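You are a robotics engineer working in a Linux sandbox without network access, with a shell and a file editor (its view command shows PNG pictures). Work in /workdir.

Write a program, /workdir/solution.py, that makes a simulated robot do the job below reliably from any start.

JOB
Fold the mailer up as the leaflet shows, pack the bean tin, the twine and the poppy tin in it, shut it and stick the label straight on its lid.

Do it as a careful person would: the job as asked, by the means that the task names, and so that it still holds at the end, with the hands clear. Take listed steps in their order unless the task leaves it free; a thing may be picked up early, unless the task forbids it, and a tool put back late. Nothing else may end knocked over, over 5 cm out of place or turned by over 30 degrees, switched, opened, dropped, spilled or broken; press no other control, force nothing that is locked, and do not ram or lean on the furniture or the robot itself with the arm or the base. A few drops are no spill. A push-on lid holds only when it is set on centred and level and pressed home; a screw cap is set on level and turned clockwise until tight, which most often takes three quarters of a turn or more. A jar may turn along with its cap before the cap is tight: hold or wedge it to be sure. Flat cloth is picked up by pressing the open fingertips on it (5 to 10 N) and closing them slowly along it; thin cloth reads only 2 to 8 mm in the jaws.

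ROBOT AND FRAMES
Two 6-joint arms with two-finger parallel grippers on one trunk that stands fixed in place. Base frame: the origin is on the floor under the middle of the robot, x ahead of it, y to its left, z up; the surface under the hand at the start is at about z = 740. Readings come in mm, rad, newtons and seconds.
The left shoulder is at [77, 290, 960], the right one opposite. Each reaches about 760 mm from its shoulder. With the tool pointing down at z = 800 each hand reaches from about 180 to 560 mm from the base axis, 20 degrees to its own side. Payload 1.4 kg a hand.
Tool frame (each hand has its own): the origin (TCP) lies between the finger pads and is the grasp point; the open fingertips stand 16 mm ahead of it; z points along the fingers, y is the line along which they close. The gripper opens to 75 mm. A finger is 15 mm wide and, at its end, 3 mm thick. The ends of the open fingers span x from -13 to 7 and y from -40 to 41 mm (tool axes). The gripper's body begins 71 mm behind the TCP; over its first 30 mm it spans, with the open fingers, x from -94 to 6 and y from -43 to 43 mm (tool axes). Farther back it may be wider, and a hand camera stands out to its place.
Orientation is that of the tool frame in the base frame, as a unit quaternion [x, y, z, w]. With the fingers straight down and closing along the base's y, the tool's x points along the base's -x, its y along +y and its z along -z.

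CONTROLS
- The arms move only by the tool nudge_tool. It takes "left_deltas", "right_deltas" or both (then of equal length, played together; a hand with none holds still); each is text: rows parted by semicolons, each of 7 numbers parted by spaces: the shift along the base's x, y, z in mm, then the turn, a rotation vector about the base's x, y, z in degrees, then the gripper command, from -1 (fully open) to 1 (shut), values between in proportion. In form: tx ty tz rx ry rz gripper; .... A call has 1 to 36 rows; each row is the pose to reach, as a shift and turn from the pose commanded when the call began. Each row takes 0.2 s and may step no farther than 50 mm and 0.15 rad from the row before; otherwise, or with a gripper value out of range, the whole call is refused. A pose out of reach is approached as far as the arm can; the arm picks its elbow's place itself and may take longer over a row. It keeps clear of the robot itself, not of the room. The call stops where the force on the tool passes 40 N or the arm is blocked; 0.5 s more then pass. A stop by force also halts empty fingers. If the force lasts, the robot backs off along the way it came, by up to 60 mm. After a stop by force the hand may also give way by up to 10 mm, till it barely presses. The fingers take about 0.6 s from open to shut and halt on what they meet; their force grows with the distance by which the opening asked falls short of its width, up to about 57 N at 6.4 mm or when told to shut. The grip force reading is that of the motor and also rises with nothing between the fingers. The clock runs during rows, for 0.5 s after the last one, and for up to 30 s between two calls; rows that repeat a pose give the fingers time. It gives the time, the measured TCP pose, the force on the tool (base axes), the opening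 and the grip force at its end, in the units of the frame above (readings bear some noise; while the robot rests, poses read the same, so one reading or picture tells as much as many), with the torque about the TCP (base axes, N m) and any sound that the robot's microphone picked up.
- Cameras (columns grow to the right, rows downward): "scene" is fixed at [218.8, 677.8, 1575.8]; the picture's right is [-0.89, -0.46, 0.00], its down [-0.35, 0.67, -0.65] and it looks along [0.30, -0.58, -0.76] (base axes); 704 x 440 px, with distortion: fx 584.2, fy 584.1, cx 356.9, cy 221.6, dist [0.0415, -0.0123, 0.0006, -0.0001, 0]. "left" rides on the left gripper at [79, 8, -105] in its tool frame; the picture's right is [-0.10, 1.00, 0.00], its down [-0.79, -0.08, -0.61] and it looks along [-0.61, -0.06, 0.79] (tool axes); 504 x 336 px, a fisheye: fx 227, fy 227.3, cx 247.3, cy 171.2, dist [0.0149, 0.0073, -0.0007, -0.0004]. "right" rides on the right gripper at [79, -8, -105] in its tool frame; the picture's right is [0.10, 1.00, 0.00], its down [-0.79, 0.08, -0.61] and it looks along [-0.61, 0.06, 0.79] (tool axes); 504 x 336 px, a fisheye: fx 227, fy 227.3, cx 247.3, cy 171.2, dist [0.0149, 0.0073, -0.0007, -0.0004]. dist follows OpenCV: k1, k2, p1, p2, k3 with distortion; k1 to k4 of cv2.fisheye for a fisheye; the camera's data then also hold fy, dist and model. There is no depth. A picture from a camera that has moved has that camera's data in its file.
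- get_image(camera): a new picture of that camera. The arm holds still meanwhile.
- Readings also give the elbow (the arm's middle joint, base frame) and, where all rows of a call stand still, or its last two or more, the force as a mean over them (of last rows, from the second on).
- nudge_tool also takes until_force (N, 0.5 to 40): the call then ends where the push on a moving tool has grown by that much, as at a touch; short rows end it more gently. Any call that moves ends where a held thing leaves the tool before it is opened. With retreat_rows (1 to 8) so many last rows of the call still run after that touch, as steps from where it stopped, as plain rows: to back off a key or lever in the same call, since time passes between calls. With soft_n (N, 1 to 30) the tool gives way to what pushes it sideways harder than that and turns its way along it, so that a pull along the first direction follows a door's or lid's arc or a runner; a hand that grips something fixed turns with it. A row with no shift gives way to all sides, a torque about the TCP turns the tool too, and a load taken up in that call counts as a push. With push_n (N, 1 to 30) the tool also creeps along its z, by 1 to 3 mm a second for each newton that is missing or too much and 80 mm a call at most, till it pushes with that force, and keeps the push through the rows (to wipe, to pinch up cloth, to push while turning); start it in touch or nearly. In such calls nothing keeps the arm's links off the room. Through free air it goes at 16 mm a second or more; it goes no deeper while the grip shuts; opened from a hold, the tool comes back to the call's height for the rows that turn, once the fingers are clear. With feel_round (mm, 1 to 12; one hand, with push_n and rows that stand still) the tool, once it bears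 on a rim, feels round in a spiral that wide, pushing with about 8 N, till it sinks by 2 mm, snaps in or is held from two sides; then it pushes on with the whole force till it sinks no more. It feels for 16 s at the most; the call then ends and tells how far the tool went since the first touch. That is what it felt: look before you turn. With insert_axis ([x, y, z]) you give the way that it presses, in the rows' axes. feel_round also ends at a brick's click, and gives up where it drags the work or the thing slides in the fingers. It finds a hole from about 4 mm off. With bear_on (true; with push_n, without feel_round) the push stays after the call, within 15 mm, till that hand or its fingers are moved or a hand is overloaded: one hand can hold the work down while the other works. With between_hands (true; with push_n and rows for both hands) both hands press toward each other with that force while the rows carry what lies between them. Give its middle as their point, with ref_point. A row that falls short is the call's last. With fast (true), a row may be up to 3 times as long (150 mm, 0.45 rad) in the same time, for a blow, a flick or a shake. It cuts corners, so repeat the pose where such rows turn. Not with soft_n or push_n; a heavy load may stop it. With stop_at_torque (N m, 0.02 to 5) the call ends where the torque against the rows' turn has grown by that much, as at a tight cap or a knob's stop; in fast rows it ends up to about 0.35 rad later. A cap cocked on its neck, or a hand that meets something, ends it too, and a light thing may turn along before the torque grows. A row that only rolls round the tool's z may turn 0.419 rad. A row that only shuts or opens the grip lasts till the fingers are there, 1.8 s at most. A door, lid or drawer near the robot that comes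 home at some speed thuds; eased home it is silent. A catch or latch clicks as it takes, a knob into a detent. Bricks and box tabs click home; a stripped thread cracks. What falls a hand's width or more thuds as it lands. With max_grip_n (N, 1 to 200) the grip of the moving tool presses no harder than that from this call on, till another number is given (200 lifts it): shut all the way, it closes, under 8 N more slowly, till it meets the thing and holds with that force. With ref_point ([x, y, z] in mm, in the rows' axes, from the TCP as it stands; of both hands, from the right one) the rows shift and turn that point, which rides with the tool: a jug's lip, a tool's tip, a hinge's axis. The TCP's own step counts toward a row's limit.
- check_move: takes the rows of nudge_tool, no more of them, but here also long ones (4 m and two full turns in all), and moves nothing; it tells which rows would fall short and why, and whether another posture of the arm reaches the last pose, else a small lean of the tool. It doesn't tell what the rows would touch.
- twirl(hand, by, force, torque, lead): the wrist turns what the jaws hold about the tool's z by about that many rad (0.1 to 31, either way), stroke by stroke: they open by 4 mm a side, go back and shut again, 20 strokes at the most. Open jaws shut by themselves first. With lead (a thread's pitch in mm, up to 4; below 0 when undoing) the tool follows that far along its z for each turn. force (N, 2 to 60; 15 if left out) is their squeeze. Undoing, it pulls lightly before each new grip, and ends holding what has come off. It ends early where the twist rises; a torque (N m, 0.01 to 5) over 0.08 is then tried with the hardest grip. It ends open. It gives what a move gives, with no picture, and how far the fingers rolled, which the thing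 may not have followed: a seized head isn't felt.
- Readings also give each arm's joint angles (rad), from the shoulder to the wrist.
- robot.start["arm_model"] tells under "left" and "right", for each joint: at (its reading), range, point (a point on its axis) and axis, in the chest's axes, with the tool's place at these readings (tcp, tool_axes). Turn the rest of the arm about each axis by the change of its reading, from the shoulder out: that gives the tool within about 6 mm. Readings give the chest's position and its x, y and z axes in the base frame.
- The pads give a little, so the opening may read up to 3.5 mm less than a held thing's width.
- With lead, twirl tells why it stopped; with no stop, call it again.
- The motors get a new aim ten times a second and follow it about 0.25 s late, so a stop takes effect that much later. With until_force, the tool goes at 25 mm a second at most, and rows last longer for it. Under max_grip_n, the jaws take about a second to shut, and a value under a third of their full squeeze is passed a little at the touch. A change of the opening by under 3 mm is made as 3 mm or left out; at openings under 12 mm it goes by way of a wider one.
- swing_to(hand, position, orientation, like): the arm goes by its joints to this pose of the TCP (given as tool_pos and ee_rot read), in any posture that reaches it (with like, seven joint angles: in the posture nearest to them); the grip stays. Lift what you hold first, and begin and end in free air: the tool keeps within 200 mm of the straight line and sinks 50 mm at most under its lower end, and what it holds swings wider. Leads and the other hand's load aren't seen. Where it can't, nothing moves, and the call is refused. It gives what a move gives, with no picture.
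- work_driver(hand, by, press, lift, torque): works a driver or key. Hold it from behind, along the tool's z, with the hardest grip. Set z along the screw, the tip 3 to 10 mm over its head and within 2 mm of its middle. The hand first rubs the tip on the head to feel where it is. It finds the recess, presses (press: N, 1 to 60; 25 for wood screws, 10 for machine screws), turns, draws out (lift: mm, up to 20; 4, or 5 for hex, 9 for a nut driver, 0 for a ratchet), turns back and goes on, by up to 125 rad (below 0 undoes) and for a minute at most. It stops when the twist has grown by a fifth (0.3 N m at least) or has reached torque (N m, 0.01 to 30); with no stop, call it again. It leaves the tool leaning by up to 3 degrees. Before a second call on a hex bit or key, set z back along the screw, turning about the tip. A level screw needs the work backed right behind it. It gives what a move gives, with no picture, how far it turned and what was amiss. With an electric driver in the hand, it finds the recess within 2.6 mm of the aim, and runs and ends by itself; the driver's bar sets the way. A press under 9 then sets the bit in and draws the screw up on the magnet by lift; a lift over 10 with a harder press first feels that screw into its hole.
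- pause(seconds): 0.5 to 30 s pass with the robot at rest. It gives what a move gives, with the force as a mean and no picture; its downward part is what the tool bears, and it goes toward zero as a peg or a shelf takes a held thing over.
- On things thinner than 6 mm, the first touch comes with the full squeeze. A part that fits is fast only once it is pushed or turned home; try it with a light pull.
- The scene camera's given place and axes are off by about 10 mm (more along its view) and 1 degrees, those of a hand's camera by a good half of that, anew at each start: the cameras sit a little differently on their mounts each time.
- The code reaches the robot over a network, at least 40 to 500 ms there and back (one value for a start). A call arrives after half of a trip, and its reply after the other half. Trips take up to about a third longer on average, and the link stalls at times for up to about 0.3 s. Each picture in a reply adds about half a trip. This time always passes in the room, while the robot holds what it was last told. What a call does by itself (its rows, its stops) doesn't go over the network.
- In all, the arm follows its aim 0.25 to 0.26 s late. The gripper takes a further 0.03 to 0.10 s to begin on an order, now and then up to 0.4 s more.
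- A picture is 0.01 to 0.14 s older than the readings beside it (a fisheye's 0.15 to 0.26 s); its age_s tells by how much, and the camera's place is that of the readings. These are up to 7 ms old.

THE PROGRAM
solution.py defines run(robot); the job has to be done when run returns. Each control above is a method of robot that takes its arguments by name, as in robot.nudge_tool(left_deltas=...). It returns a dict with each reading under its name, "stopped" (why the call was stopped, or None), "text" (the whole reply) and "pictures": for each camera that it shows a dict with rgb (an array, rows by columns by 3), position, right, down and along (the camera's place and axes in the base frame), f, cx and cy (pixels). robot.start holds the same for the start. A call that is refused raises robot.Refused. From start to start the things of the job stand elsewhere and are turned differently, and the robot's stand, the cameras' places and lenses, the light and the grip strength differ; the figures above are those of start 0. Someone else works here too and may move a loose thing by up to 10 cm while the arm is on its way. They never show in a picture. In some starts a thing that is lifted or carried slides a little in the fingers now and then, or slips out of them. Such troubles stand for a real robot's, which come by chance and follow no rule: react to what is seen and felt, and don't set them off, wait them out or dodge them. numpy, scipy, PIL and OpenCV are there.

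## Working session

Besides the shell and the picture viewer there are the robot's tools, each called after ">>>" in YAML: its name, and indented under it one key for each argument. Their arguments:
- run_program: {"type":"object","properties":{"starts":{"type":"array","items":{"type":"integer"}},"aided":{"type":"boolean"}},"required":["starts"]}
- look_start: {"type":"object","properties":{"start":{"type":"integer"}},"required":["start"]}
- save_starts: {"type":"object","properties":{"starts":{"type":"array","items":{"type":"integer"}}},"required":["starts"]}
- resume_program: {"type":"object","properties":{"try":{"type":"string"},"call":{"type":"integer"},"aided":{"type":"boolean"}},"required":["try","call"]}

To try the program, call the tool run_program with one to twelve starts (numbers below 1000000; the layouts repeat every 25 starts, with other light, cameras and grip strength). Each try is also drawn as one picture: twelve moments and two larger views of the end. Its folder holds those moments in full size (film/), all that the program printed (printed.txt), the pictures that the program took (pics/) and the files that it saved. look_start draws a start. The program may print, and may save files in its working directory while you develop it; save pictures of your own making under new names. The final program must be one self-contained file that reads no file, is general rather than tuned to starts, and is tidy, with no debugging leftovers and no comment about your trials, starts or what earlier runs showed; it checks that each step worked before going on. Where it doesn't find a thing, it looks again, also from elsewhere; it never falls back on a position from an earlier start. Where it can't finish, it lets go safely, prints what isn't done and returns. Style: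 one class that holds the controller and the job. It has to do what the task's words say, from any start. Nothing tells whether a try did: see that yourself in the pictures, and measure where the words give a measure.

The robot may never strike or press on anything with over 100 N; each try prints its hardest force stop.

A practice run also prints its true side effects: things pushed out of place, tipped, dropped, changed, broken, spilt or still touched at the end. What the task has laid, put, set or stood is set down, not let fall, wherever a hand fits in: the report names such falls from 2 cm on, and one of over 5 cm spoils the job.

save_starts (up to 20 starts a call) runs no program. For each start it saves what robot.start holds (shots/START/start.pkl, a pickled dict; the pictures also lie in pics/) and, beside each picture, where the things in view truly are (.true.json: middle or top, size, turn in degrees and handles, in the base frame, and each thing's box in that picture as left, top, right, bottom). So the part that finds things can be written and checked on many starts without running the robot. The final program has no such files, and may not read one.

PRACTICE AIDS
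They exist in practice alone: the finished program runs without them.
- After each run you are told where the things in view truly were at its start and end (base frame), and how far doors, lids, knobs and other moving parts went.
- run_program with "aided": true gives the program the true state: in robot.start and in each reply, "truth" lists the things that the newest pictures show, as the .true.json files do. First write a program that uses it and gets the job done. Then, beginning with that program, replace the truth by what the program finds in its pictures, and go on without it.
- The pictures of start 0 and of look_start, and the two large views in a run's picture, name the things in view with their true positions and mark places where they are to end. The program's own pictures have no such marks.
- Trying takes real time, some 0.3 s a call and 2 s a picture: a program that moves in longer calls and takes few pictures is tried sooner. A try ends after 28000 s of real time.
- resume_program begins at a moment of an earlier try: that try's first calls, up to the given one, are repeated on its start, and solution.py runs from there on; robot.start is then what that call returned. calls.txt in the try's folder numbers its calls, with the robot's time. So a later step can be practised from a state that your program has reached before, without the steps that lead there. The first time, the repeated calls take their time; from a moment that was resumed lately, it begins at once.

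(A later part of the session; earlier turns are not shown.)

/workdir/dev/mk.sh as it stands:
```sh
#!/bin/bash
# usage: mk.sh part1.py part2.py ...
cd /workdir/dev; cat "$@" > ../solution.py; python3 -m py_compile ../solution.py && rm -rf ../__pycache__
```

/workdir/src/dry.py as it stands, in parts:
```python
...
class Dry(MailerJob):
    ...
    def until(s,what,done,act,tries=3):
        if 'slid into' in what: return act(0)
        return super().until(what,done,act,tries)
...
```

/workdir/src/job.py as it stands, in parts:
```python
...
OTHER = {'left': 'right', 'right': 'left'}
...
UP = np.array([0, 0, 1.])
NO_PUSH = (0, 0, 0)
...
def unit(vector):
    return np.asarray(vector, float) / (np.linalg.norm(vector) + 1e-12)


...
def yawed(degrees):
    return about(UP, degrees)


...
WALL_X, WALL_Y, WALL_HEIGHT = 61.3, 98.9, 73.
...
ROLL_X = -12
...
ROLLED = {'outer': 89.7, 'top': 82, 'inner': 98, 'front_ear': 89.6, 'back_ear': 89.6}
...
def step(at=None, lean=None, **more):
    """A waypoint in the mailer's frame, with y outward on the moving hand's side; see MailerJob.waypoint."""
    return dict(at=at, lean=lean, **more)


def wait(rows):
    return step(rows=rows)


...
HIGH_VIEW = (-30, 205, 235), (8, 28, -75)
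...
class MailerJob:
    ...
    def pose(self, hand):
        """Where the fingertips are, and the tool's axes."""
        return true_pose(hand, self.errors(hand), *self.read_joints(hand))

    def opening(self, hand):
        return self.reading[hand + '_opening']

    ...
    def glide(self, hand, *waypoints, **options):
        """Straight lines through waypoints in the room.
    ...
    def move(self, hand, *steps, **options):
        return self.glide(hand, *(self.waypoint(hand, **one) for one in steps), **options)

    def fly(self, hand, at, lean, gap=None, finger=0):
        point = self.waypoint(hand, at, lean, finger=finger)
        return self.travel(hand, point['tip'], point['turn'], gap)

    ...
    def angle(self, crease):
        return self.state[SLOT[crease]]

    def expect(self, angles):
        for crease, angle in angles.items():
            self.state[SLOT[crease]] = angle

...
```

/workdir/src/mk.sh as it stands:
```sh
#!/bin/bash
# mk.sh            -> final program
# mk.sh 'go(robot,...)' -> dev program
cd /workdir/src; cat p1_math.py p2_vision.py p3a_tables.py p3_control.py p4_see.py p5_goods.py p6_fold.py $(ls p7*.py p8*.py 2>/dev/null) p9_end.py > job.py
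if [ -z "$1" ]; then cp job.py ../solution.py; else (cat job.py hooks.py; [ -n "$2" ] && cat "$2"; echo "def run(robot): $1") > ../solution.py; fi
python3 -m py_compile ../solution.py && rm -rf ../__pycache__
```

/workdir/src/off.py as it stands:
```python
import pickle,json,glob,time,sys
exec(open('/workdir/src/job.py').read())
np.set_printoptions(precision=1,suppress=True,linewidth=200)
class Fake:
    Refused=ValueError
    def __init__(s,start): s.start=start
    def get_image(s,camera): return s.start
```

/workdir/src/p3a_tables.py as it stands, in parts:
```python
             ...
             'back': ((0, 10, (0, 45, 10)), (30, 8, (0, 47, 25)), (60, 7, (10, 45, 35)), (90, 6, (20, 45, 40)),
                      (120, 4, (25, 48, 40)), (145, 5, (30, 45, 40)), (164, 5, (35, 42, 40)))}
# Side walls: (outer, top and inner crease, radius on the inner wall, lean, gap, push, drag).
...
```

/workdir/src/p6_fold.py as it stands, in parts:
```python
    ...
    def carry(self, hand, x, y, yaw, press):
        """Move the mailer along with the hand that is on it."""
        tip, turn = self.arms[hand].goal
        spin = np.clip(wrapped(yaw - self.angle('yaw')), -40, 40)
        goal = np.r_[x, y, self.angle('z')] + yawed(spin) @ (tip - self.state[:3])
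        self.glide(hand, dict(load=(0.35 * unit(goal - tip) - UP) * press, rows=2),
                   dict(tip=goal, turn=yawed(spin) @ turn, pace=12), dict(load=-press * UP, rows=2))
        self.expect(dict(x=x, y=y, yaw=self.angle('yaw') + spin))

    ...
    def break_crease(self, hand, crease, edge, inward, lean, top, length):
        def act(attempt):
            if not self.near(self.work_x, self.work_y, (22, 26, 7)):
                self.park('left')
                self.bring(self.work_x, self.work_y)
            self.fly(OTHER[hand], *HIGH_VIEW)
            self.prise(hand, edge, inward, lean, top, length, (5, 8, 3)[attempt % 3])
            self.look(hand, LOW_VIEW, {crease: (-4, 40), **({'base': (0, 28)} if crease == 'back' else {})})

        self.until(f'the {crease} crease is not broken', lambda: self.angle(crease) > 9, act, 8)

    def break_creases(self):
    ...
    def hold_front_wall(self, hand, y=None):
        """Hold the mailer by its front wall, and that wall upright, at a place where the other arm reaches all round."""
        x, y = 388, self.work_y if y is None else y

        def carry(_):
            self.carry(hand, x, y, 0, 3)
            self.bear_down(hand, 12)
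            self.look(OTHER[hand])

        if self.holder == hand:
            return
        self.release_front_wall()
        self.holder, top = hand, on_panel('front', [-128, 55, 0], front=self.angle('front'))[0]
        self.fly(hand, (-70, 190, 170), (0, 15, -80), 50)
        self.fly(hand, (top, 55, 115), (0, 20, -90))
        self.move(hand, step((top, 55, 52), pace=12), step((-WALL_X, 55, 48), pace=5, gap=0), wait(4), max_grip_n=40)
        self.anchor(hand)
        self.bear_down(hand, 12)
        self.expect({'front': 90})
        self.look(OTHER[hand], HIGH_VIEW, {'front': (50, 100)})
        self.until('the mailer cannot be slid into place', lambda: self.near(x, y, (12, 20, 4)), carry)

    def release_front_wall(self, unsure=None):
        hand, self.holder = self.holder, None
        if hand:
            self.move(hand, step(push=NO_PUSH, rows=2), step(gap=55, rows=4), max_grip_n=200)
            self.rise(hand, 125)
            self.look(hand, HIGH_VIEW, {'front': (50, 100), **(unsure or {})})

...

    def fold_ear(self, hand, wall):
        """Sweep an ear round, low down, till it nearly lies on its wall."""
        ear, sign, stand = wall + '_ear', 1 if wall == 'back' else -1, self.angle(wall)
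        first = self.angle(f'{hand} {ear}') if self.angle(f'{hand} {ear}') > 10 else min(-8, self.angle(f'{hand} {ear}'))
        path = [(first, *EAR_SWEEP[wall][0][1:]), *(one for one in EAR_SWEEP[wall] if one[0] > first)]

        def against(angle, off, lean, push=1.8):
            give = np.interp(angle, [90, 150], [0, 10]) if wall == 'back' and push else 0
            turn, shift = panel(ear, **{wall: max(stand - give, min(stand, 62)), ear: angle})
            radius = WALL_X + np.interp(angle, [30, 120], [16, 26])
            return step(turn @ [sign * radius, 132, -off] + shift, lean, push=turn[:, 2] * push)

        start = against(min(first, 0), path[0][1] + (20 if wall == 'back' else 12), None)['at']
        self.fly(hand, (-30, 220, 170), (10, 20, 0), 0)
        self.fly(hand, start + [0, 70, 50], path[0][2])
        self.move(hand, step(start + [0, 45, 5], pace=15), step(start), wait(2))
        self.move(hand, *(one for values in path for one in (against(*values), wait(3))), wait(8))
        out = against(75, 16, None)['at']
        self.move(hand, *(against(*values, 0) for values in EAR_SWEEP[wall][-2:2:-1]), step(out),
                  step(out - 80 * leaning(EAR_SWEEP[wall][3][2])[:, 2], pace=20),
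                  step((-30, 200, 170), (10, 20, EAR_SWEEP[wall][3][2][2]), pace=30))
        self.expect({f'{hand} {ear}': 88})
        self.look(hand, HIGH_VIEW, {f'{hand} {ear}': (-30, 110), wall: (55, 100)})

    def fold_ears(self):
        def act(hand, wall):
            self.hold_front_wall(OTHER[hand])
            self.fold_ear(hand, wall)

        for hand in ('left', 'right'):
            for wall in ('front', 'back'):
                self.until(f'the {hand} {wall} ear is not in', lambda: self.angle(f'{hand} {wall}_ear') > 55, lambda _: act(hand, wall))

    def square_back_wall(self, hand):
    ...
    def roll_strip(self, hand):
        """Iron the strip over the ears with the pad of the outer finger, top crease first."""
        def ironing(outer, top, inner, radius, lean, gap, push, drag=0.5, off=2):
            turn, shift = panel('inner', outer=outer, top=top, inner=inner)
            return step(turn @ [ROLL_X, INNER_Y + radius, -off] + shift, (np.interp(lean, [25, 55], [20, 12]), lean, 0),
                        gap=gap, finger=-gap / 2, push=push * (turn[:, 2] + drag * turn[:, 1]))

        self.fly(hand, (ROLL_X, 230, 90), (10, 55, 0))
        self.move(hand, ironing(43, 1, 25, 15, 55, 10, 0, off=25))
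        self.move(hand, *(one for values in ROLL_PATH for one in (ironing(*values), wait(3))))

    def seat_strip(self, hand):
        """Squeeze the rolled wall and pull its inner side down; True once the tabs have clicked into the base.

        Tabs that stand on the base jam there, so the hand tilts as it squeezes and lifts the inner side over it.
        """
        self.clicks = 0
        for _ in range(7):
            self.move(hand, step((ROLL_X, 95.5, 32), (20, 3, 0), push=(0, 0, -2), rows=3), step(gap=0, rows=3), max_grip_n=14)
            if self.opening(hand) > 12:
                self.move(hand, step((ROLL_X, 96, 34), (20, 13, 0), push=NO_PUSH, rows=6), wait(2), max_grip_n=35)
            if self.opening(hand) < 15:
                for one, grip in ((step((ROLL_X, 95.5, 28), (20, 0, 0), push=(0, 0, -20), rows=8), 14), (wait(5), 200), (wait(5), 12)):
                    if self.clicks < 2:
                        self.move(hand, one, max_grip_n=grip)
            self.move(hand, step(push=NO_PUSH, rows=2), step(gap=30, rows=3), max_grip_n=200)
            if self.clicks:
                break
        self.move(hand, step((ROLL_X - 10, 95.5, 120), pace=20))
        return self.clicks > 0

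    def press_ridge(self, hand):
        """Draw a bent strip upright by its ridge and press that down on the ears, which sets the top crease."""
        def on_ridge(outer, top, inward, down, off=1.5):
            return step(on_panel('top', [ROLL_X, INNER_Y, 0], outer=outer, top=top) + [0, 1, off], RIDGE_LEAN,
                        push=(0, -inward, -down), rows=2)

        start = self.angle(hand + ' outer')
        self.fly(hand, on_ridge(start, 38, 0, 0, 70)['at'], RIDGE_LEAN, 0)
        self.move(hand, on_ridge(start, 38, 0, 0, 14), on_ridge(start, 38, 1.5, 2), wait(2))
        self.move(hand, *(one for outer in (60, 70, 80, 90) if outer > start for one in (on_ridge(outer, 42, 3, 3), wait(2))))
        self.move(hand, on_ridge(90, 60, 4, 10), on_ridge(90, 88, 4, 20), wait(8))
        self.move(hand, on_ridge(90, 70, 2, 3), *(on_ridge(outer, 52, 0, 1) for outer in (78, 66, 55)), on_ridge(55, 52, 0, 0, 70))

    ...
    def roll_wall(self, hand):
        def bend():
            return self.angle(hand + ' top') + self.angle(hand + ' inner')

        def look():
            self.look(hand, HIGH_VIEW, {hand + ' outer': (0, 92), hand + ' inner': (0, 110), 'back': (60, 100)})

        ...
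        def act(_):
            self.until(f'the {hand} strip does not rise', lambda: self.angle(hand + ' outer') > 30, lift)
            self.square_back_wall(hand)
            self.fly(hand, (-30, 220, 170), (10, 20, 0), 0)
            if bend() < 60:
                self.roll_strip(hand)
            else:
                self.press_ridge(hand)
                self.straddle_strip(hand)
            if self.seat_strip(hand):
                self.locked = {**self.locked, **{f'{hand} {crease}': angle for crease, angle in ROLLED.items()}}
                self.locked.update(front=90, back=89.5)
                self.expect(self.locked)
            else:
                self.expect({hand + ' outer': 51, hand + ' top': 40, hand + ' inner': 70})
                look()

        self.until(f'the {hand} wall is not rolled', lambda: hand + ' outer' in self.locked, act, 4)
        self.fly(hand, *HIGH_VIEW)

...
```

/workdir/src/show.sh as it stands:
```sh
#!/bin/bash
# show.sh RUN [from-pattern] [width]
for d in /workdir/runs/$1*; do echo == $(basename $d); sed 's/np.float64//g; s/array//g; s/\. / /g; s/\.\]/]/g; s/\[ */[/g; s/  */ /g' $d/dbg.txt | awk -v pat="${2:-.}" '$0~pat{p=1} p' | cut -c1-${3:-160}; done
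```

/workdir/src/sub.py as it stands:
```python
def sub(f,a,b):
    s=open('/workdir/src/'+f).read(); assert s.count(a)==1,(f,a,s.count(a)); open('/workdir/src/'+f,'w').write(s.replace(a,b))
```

```bash
cd /workdir/src
python3 - <<'E'
s=open('/workdir/src/p6_fold.py').read()
a=s.index("    def seat_strip(self")
b=s.index("    def press_ridge(self")
s=s[:a]+'''    def seat_strip(self, hand):
        """Squeeze the rolled wall and rock it; True once the tabs have clicked into the base.

        Tilting the hand out lifts the inner side, so that its tabs pass over the base; tilting it in drives them down.
        """
        self.clicks = 0
        for _ in range(6):
            self.move(hand, step((ROLL_X, 95.5, 32), (20, 3, 0), push=(0, 0, -2), rows=3), step(gap=0, rows=3), max_grip_n=14)
            width = self.opening(hand)
            if width > 12:
                self.move(hand, step((ROLL_X, 96, 34), (20, 13, 0), push=NO_PUSH, rows=6), wait(2), max_grip_n=35)
            for lean in (4, -2, -6, -10):
                if width < 20 and self.clicks < 2 and (lean > 0 or self.opening(hand) < 14):
                    self.move(hand, step((ROLL_X, 95.5, 31), (20, lean, 0), push=(0, 0, -8), rows=4), wait(2), max_grip_n=30)
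            self.move(hand, step(push=NO_PUSH, rows=2), step(gap=30, rows=3), max_grip_n=200)
            if self.clicks:
                break
        self.move(hand, step((ROLL_X - 10, 95.5, 120), (20, 3, 0), pace=20))
        return self.clicks > 0

'''+s[b:]
open('/workdir/src/p6_fold.py','w').write(s)
exec(open('/workdir/src/sub.py').read())
sub('p6_fold.py',"""        start = self.angle(hand + ' outer')
        self.fly(hand, on_ridge""","""        start = self.angle(hand + ' outer')
        self.fly(hand, on_ridge""")
sub('p6_fold.py',"""            if bend() < 60:
                self.roll_strip(hand)
            else:
""","""            if bend() < 60:
                self.roll_strip(hand)
            elif self.angle(hand + ' outer') > 75:
                self.fly(hand, (ROLL_X - 10, 95.5, 120), (20, 3, 0), 34)
            else:
""")
sub('p6_fold.py',"""                self.expect({hand + ' outer': 51, hand + ' top': 40, hand + ' inner': 70})
                look()
""","""                self.expect({hand + ' outer': 51, hand + ' top': 40, hand + ' inner': 70})
                look()
                if self.angle(hand + ' outer') > 75:
                    self.expect({f'{hand} {crease}': angle for crease, angle in ROLLED.items()})
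""")
sub('p6_fold.py',"with the pad of the outer finger, top crease first","with the pad of the upper finger, top crease first")
E
cat > t1.py <<'E'
def test(d):
    d.detail = ('test','press_ridge','straddle_strip','seat_strip'); h = 'right'; d.clicks = 0
    d.move(h, step(push=NO_PUSH, rows=2), step(gap=75, rows=3), max_grip_n=200)
    d.move(h, step((ROLL_X - 10, 110, 130), (20, 3, 0), pace=20))
    d.expect({h + ' outer': 51, h + ' top': 40, h + ' inner': 70})
    d.look(h, HIGH_VIEW, {h + ' outer': (0, 92), h + ' inner': (0, 110), 'back': (60, 100)})
    d.roll_wall(h)
E
./mk.sh "go(robot,'087_start2/403',limit=900,extra=test)" t1.py
```

```text
(no output)
```

>>> resume_program:
  try: "087_start2"
  call: 403
  aided: true

```text
start 2: the program ran to its end; ended at 849 s after 34 calls; force stops 0; side effects: seed box front is still touched; picture: runs/093_start2/film.png
truly, at the start (base frame, mm): mailer middle [334.0, -46.0, 741.0], turned -71.0 degrees; bean tin middle [267.0, -289.0, 748.0], turned 60.0 degrees; mailer inside top [338.0, -44.0, 743.0], turned -71.0 degrees; twine middle [568.0, -186.0, 749.0], turned 54.0 degrees; poppy tin middle [524.0, -330.0, 748.0], turned 11.0 degrees; label middle [456.0, 367.0, 815.0], turned -88.0 degrees; mailer left outer wall middle [289.0, 82.0, 741.0], turned to 0.0 degrees (shut 90.0, open 0.0); mailer left front ear middle [202.0, 38.0, 741.0], turned to -0.0 degrees (shut 90.0, open 0.0); mailer left wall top middle [276.0, 119.0, 741.0], turned to 0.0 degrees (shut 90.0, open 0.0); mailer left inner wall middle [263.0, 156.0, 741.0], turned to 0.0 degrees (shut 90.0, open 0.0); mailer left back ear middle [384.0, 102.0, 741.0], turned to 0.0 degrees (shut 90.0, open 0.0); mailer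 front wall middle [242.0, -78.0, 741.0], turned to 0.0 degrees (shut 90.0, open 0.0); mailer back wall middle [427.0, -13.0, 741.0], turned to -0.0 degrees (shut 90.0, open 0.0); mailer right front ear middle [284.0, -193.0, 741.0], turned to -0.0 degrees (shut 90.0, open 0.0); mailer right wall top middle [392.0, -211.0, 741.0], turned to 0.0 degrees (shut 90.0, open 0.0); mailer right inner wall middle [405.0, -248.0, 741.0], turned to 0.0 degrees (shut 90.0, open 0.0)
truly, at the end (base frame, mm): mailer middle [371.0, -11.0, 741.0], turned -92.0 degrees; bean tin middle [443.0, -345.0, 748.0], turned -1.0 degrees; mailer inside top [375.0, -11.0, 743.0], turned -92.0 degrees; twine middle [532.0, -249.0, 749.0], turned 39.0 degrees; poppy tin middle [524.0, -330.0, 748.0], turned 11.0 degrees; label middle [456.0, 367.0, 815.0], turned -88.0 degrees; mailer left front ear middle [342.0, 86.0, 776.0], turned to 89.3 degrees (shut 90.0, open 0.0); mailer front wall middle [311.0, -8.0, 778.0], turned to 91.0 degrees (shut 90.0, open 0.0); mailer left back ear middle [410.0, 85.0, 778.0], turned to 86.1 degrees (shut 90.0, open 0.0); mailer left outer wall middle [377.0, 124.0, 742.0], turned to 0.2 degrees (shut 90.0, open 0.0); mailer left wall top middle [378.0, 164.0, 742.0], turned to -1.4 degrees (shut 90.0, open 0.0); mailer back wall middle [434.0, -13.0, 778.0], turned to 87.9 degrees (shut 90.0, open 0.0); mailer left lid wing middle [441.0, 101.0, 874.0], turned to -0.0 degrees (shut 90.0, open 0.0); mailer lid middle [437.0, -13.0, 874.0], turned to 0.7 degrees (shut 90.0, open 0.0); mailer right front ear middle [335.0, -104.0, 776.0], turned to 89.6 degrees (shut 90.0, open 0.0); mailer right inner wall middle [368.0, -102.0, 780.0], turned to 100.8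 degrees (shut 90.0, open 0.0)
truly, parts that move: mailer left outer wall turns from 90 (shut) to 0 (open) degrees: 0 at the start, 0 to 0.3 on the way, 0.2 at the end; mailer left front ear turns from 90 (shut) to 0 (open) degrees: -0 at the start, -0 to 89.4 on the way, 89.3 at the end; mailer left wall top turns from 90 (shut) to 0 (open) degrees: 0 at the start, -1.4 to 0 on the way, -1.4 at the end; mailer left inner wall turns from 90 (shut) to 0 (open) degrees: 0 at the start, 0 to 13 on the way, 13 at the end; mailer left back ear turns from 90 (shut) to 0 (open) degrees: 0 at the start, 0 to 86.1 on the way, 86.1 at the end; mailer front wall turns from 90 (shut) to 0 (open) degrees: 0 at the start, 0 to 92.2 on the way, 91 at the end; mailer back wall turns from 90 (shut) to 0 (open) degrees: -0 at the start, -0 to 90.5 on the way, 87.9 at the end; mailer right front ear turns from 90 (shut) to 0 (open) degrees: -0 at the start, -0 to 90.5 on the way, 89.6 at the end
```

```bash
cd /workdir; src/show.sh 093 . 170
```

```text
== 093_start2
404 test r [-10 87 31] err [2 -8 3] op 75 Router=87 Rinner=71 Rtop=70 Rbe=89 back=84
405 test r [-16 107 134] err [6 -3 4] op 75 Rinner=44 Rtop=43 Router=49 Rbe=82
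409 LOOK r 408 0.79 Router=49 Rinner=37 back=82 | off: front+3 Lbe+15 Rfe-12 x+2 y+2 | 
411 reach_behind_lid r [215 58 147] err [-4 -4 -2] op 0 tuck=0
412 nudge r [49 63 216] err [12 1 2] op 0 Rwing=-5 lid=6 back=90 tilt=2
413 nudge r [185 150 215] err [5 0 7] op 0 back=87 Rwing=-1 lid=1 tilt=0
417 LOOK r 377 0.84 back=86 lid=1 | off: front+3 Lbe+17 Rfe-17 x+2 | 
419 press_ridge r [-14 151 129] err [-2 1 -1] op 0 Rbe=84
420 press_ridge r [-15 152 60] err [-3 3 -2] op 0 Rtop=51 Router=46
421 press_ridge r [-16 95 78] err [-4 -0 -1] op 0 Router=90 Rbe=90 back=85
422 press_ridge r [-13 94 75] err [-1 1 1] op 0 F [-0 5 25] Rtop=61
423 press_ridge r [-9 139 140] err [3 -1 4] op 0 Rtop=43 Router=51 Rbe=83
424 straddle_strip r [-18 154 101] err [-2 1 -5] op 75 
425 straddle_strip r [-20 131 59] err [-4 -0 -1] op 75 Rtop=48 Rinner=49
 >> 426 ['stopped in row 33 (right hand): the held thing left the tool; the commanded pose is now the measured one']
427 press_again l [-61 54 49] err [-1 -2 -1] op 3 F [-4 3 12] Rinner=88 Router=90 Rtop=67 Rbe=90
428 straddle_strip r [-12 87 37] err [0 -1 4] op 26 Rtop=69
429 seat_strip r [-12 91 32] err [0 -5 -0] op 14 Rinner=100 Rtop=73
430 seat_strip r [-13 96 33] err [-1 0 -1] op 14 Rinner=117 Rtop=56 y=-7
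431 seat_strip r [-9 97 32] err [3 2 1] op 9 F [-4 4 11] Rinner=109 Rtop=71
432 seat_strip r [-9 99 32] err [3 3 1] op 9 F [-5 7 10] Rinner=105 Rtop=75
 >> 433 ['heard: click, click']
433 seat_strip r [-9 99 31] err [3 3 0] op 11 F [-5 13 10] Rinner=101 Rtop=80
434 seat_strip r [-11 95 30] err [1 -1 -1] op 30 back=88
435 seat_strip r [-18 93 124] err [4 -3 4] op 30 
END 437 real 148
```

```bash
cd /workdir/src
python3 - <<'E'
exec(open('/workdir/src/sub.py').read())
sub('p6_fold.py','''    def fold_ear(self, hand, wall):
        """Sweep an ear round, low down, till it nearly lies on its wall."""''','''    def fold_ear(self, hand, wall, force):
        """Sweep an ear round, low down, till it nearly lies on its wall."""''')
sub('p6_fold.py',"def against(angle, off, lean, push=1.8):","def against(angle, off, lean, push=force):")
sub('p6_fold.py',"""        out = against(75, 16, None)['at']
""","""        jammed = np.linalg.norm((self.pose(hand)[0] - self.arms[hand].goal[0])[:2]) > 14
        out = against(75, 16, None)['at']
""")
sub('p6_fold.py',"""(-30, 110), wall: (55, 100)})
""","""(-30, 110), wall: (55, 100)})
        if jammed:
            self.expect({f'{hand} {ear}': min(50, self.angle(f'{hand} {ear}'))})
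""")
sub('p6_fold.py',"""        def act(hand, wall):
            self.hold_front_wall(OTHER[hand])
            self.fold_ear(hand, wall)

        for hand in ('left', 'right'):
            for wall in ('front', 'back'):
                self.until(f'the {hand} {wall} ear is not in', lambda: self.angle(f'{hand} {wall}_ear') > 55, lambda _: act(hand, wall))
""","""        def act(attempt):
            if attempt:
                self.release_front_wall()
            self.hold_front_wall(OTHER[hand])
            self.fold_ear(hand, wall, 1.8 + 1.2 * attempt)

        for hand in ('left', 'right'):
            for wall in ('front', 'back'):
                self.until(f'the {hand} {wall} ear is not in', lambda: self.angle(f'{hand} {wall}_ear') > 55, act)
""")
sub('p6_fold.py',"""        self.glide(hand, dict(load=(0.35 * unit(goal - tip) - UP) * press, rows=2),
                   dict(tip=goal, turn=yawed(spin) @ turn, pace=12), dict(load=-press * UP, rows=2))
""","""        way = unit(goal - tip)
        self.glide(hand, dict(load=(0.35 * way - UP) * press, rows=2), dict(tip=goal + 3 * way, turn=yawed(spin) @ turn, pace=12),
                   dict(tip=goal, load=-press * UP, rows=2))
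""")
sub('p6_fold.py',"""self.fly(hand, (top, 55, 115), (0, 20, -90))""","""self.fly(hand, (top, 55, 115), (1.5, 20, -90))""")
sub('p6_fold.py',"""step((-WALL_X, 55, 48), pace=5, gap=0)""","""step((-WALL_X - 1, 55, 48), pace=5, gap=0)""")
sub('p3a_tables.py',"(164, 5, (35, 42, 40))","(167, 5, (35, 42, 40))")
E
grep -n "carry(" p*.py; ./mk.sh; timeout 300 python3 dry.py 2>&1 | tail -8; ./mk.sh "go(robot,until=$(( $(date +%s) + 6000 )))"
```

```text
p6_fold.py:65:    def carry(self, hand, x, y, yaw, press):
p6_fold.py:235:        def carry(_):
p6_fold.py:236:            self.carry(hand, x, y, 0, 3)
p6_fold.py:423:        self.carry('right', 390, -35, 0, 3)
                                  ~^^
  File "<string>", line 1639, in fold_ears
  File "/workdir/src/dry.py", line 41, in until
    return super().until(what,done,act,tries)
           ~~~~~~~~~~~~~^^^^^^^^^^^^^^^^^^^^^
  File "<string>", line 952, in until
  File "<string>", line 1635, in act
TypeError: Dry.fold_ear() takes 3 positional arguments but 4 were given
```

```bash
cd /workdir/src; grep -n "fold_ear" dry.py; sed -i 's/def fold_ear(s, *hand, *wall)/def fold_ear(s,hand,wall,f)/; s/super().fold_ear(hand, *wall)/super().fold_ear(hand,wall,f)/' dry.py; ./mk.sh; timeout 300 python3 dry.py 2>&1 | tail -12; ./mk.sh "go(robot,until=$(( $(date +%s) + 6000 )))"
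```

```text
44:    def fold_ear(s,hand,wall):
45:        super().fold_ear(hand,wall); s.expect({'back':70} if wall=='back' else {})
(400, -30, 3) 334 3496 prise r tilt 3; prise r j4 0; prise r span 0; rise l tilt 1; reach_behind_lid r span 0; reach_behind_lid r tilt 1; fold_back_wall r span 0; swing_lid_shut l span 0
((602, 398, -27), (1, 90, 62)) 39 550 
((456, 309, 31), (1, -90, 62)) 34 472 
((385, 418, -32), (1, 90, 62)) 39 550 
((370, 376, 35), (-1, -90, 62)) 34 478 
((303, 336, -33), (1, 90, 54)) 39 550 peel_label l trunk 5
((300, 300, 0), (-1, -90, 30)) 34 477 peel_label l trunk 16
((300, 460, 35), (-1, -90, 38)) 34 479 
((300, 460, -35), (1, 90, 54)) 39 553 peel_label l trunk 5
((300, 300, 35), (-1, -90, 54)) 34 472 peel_label l trunk 5
((600, 460, -36), (1, 90, 62)) 39 551 approach_label l span 0
((330, 330, -10), (1, 90, 46)) 39 551 peel_label l trunk 3
```

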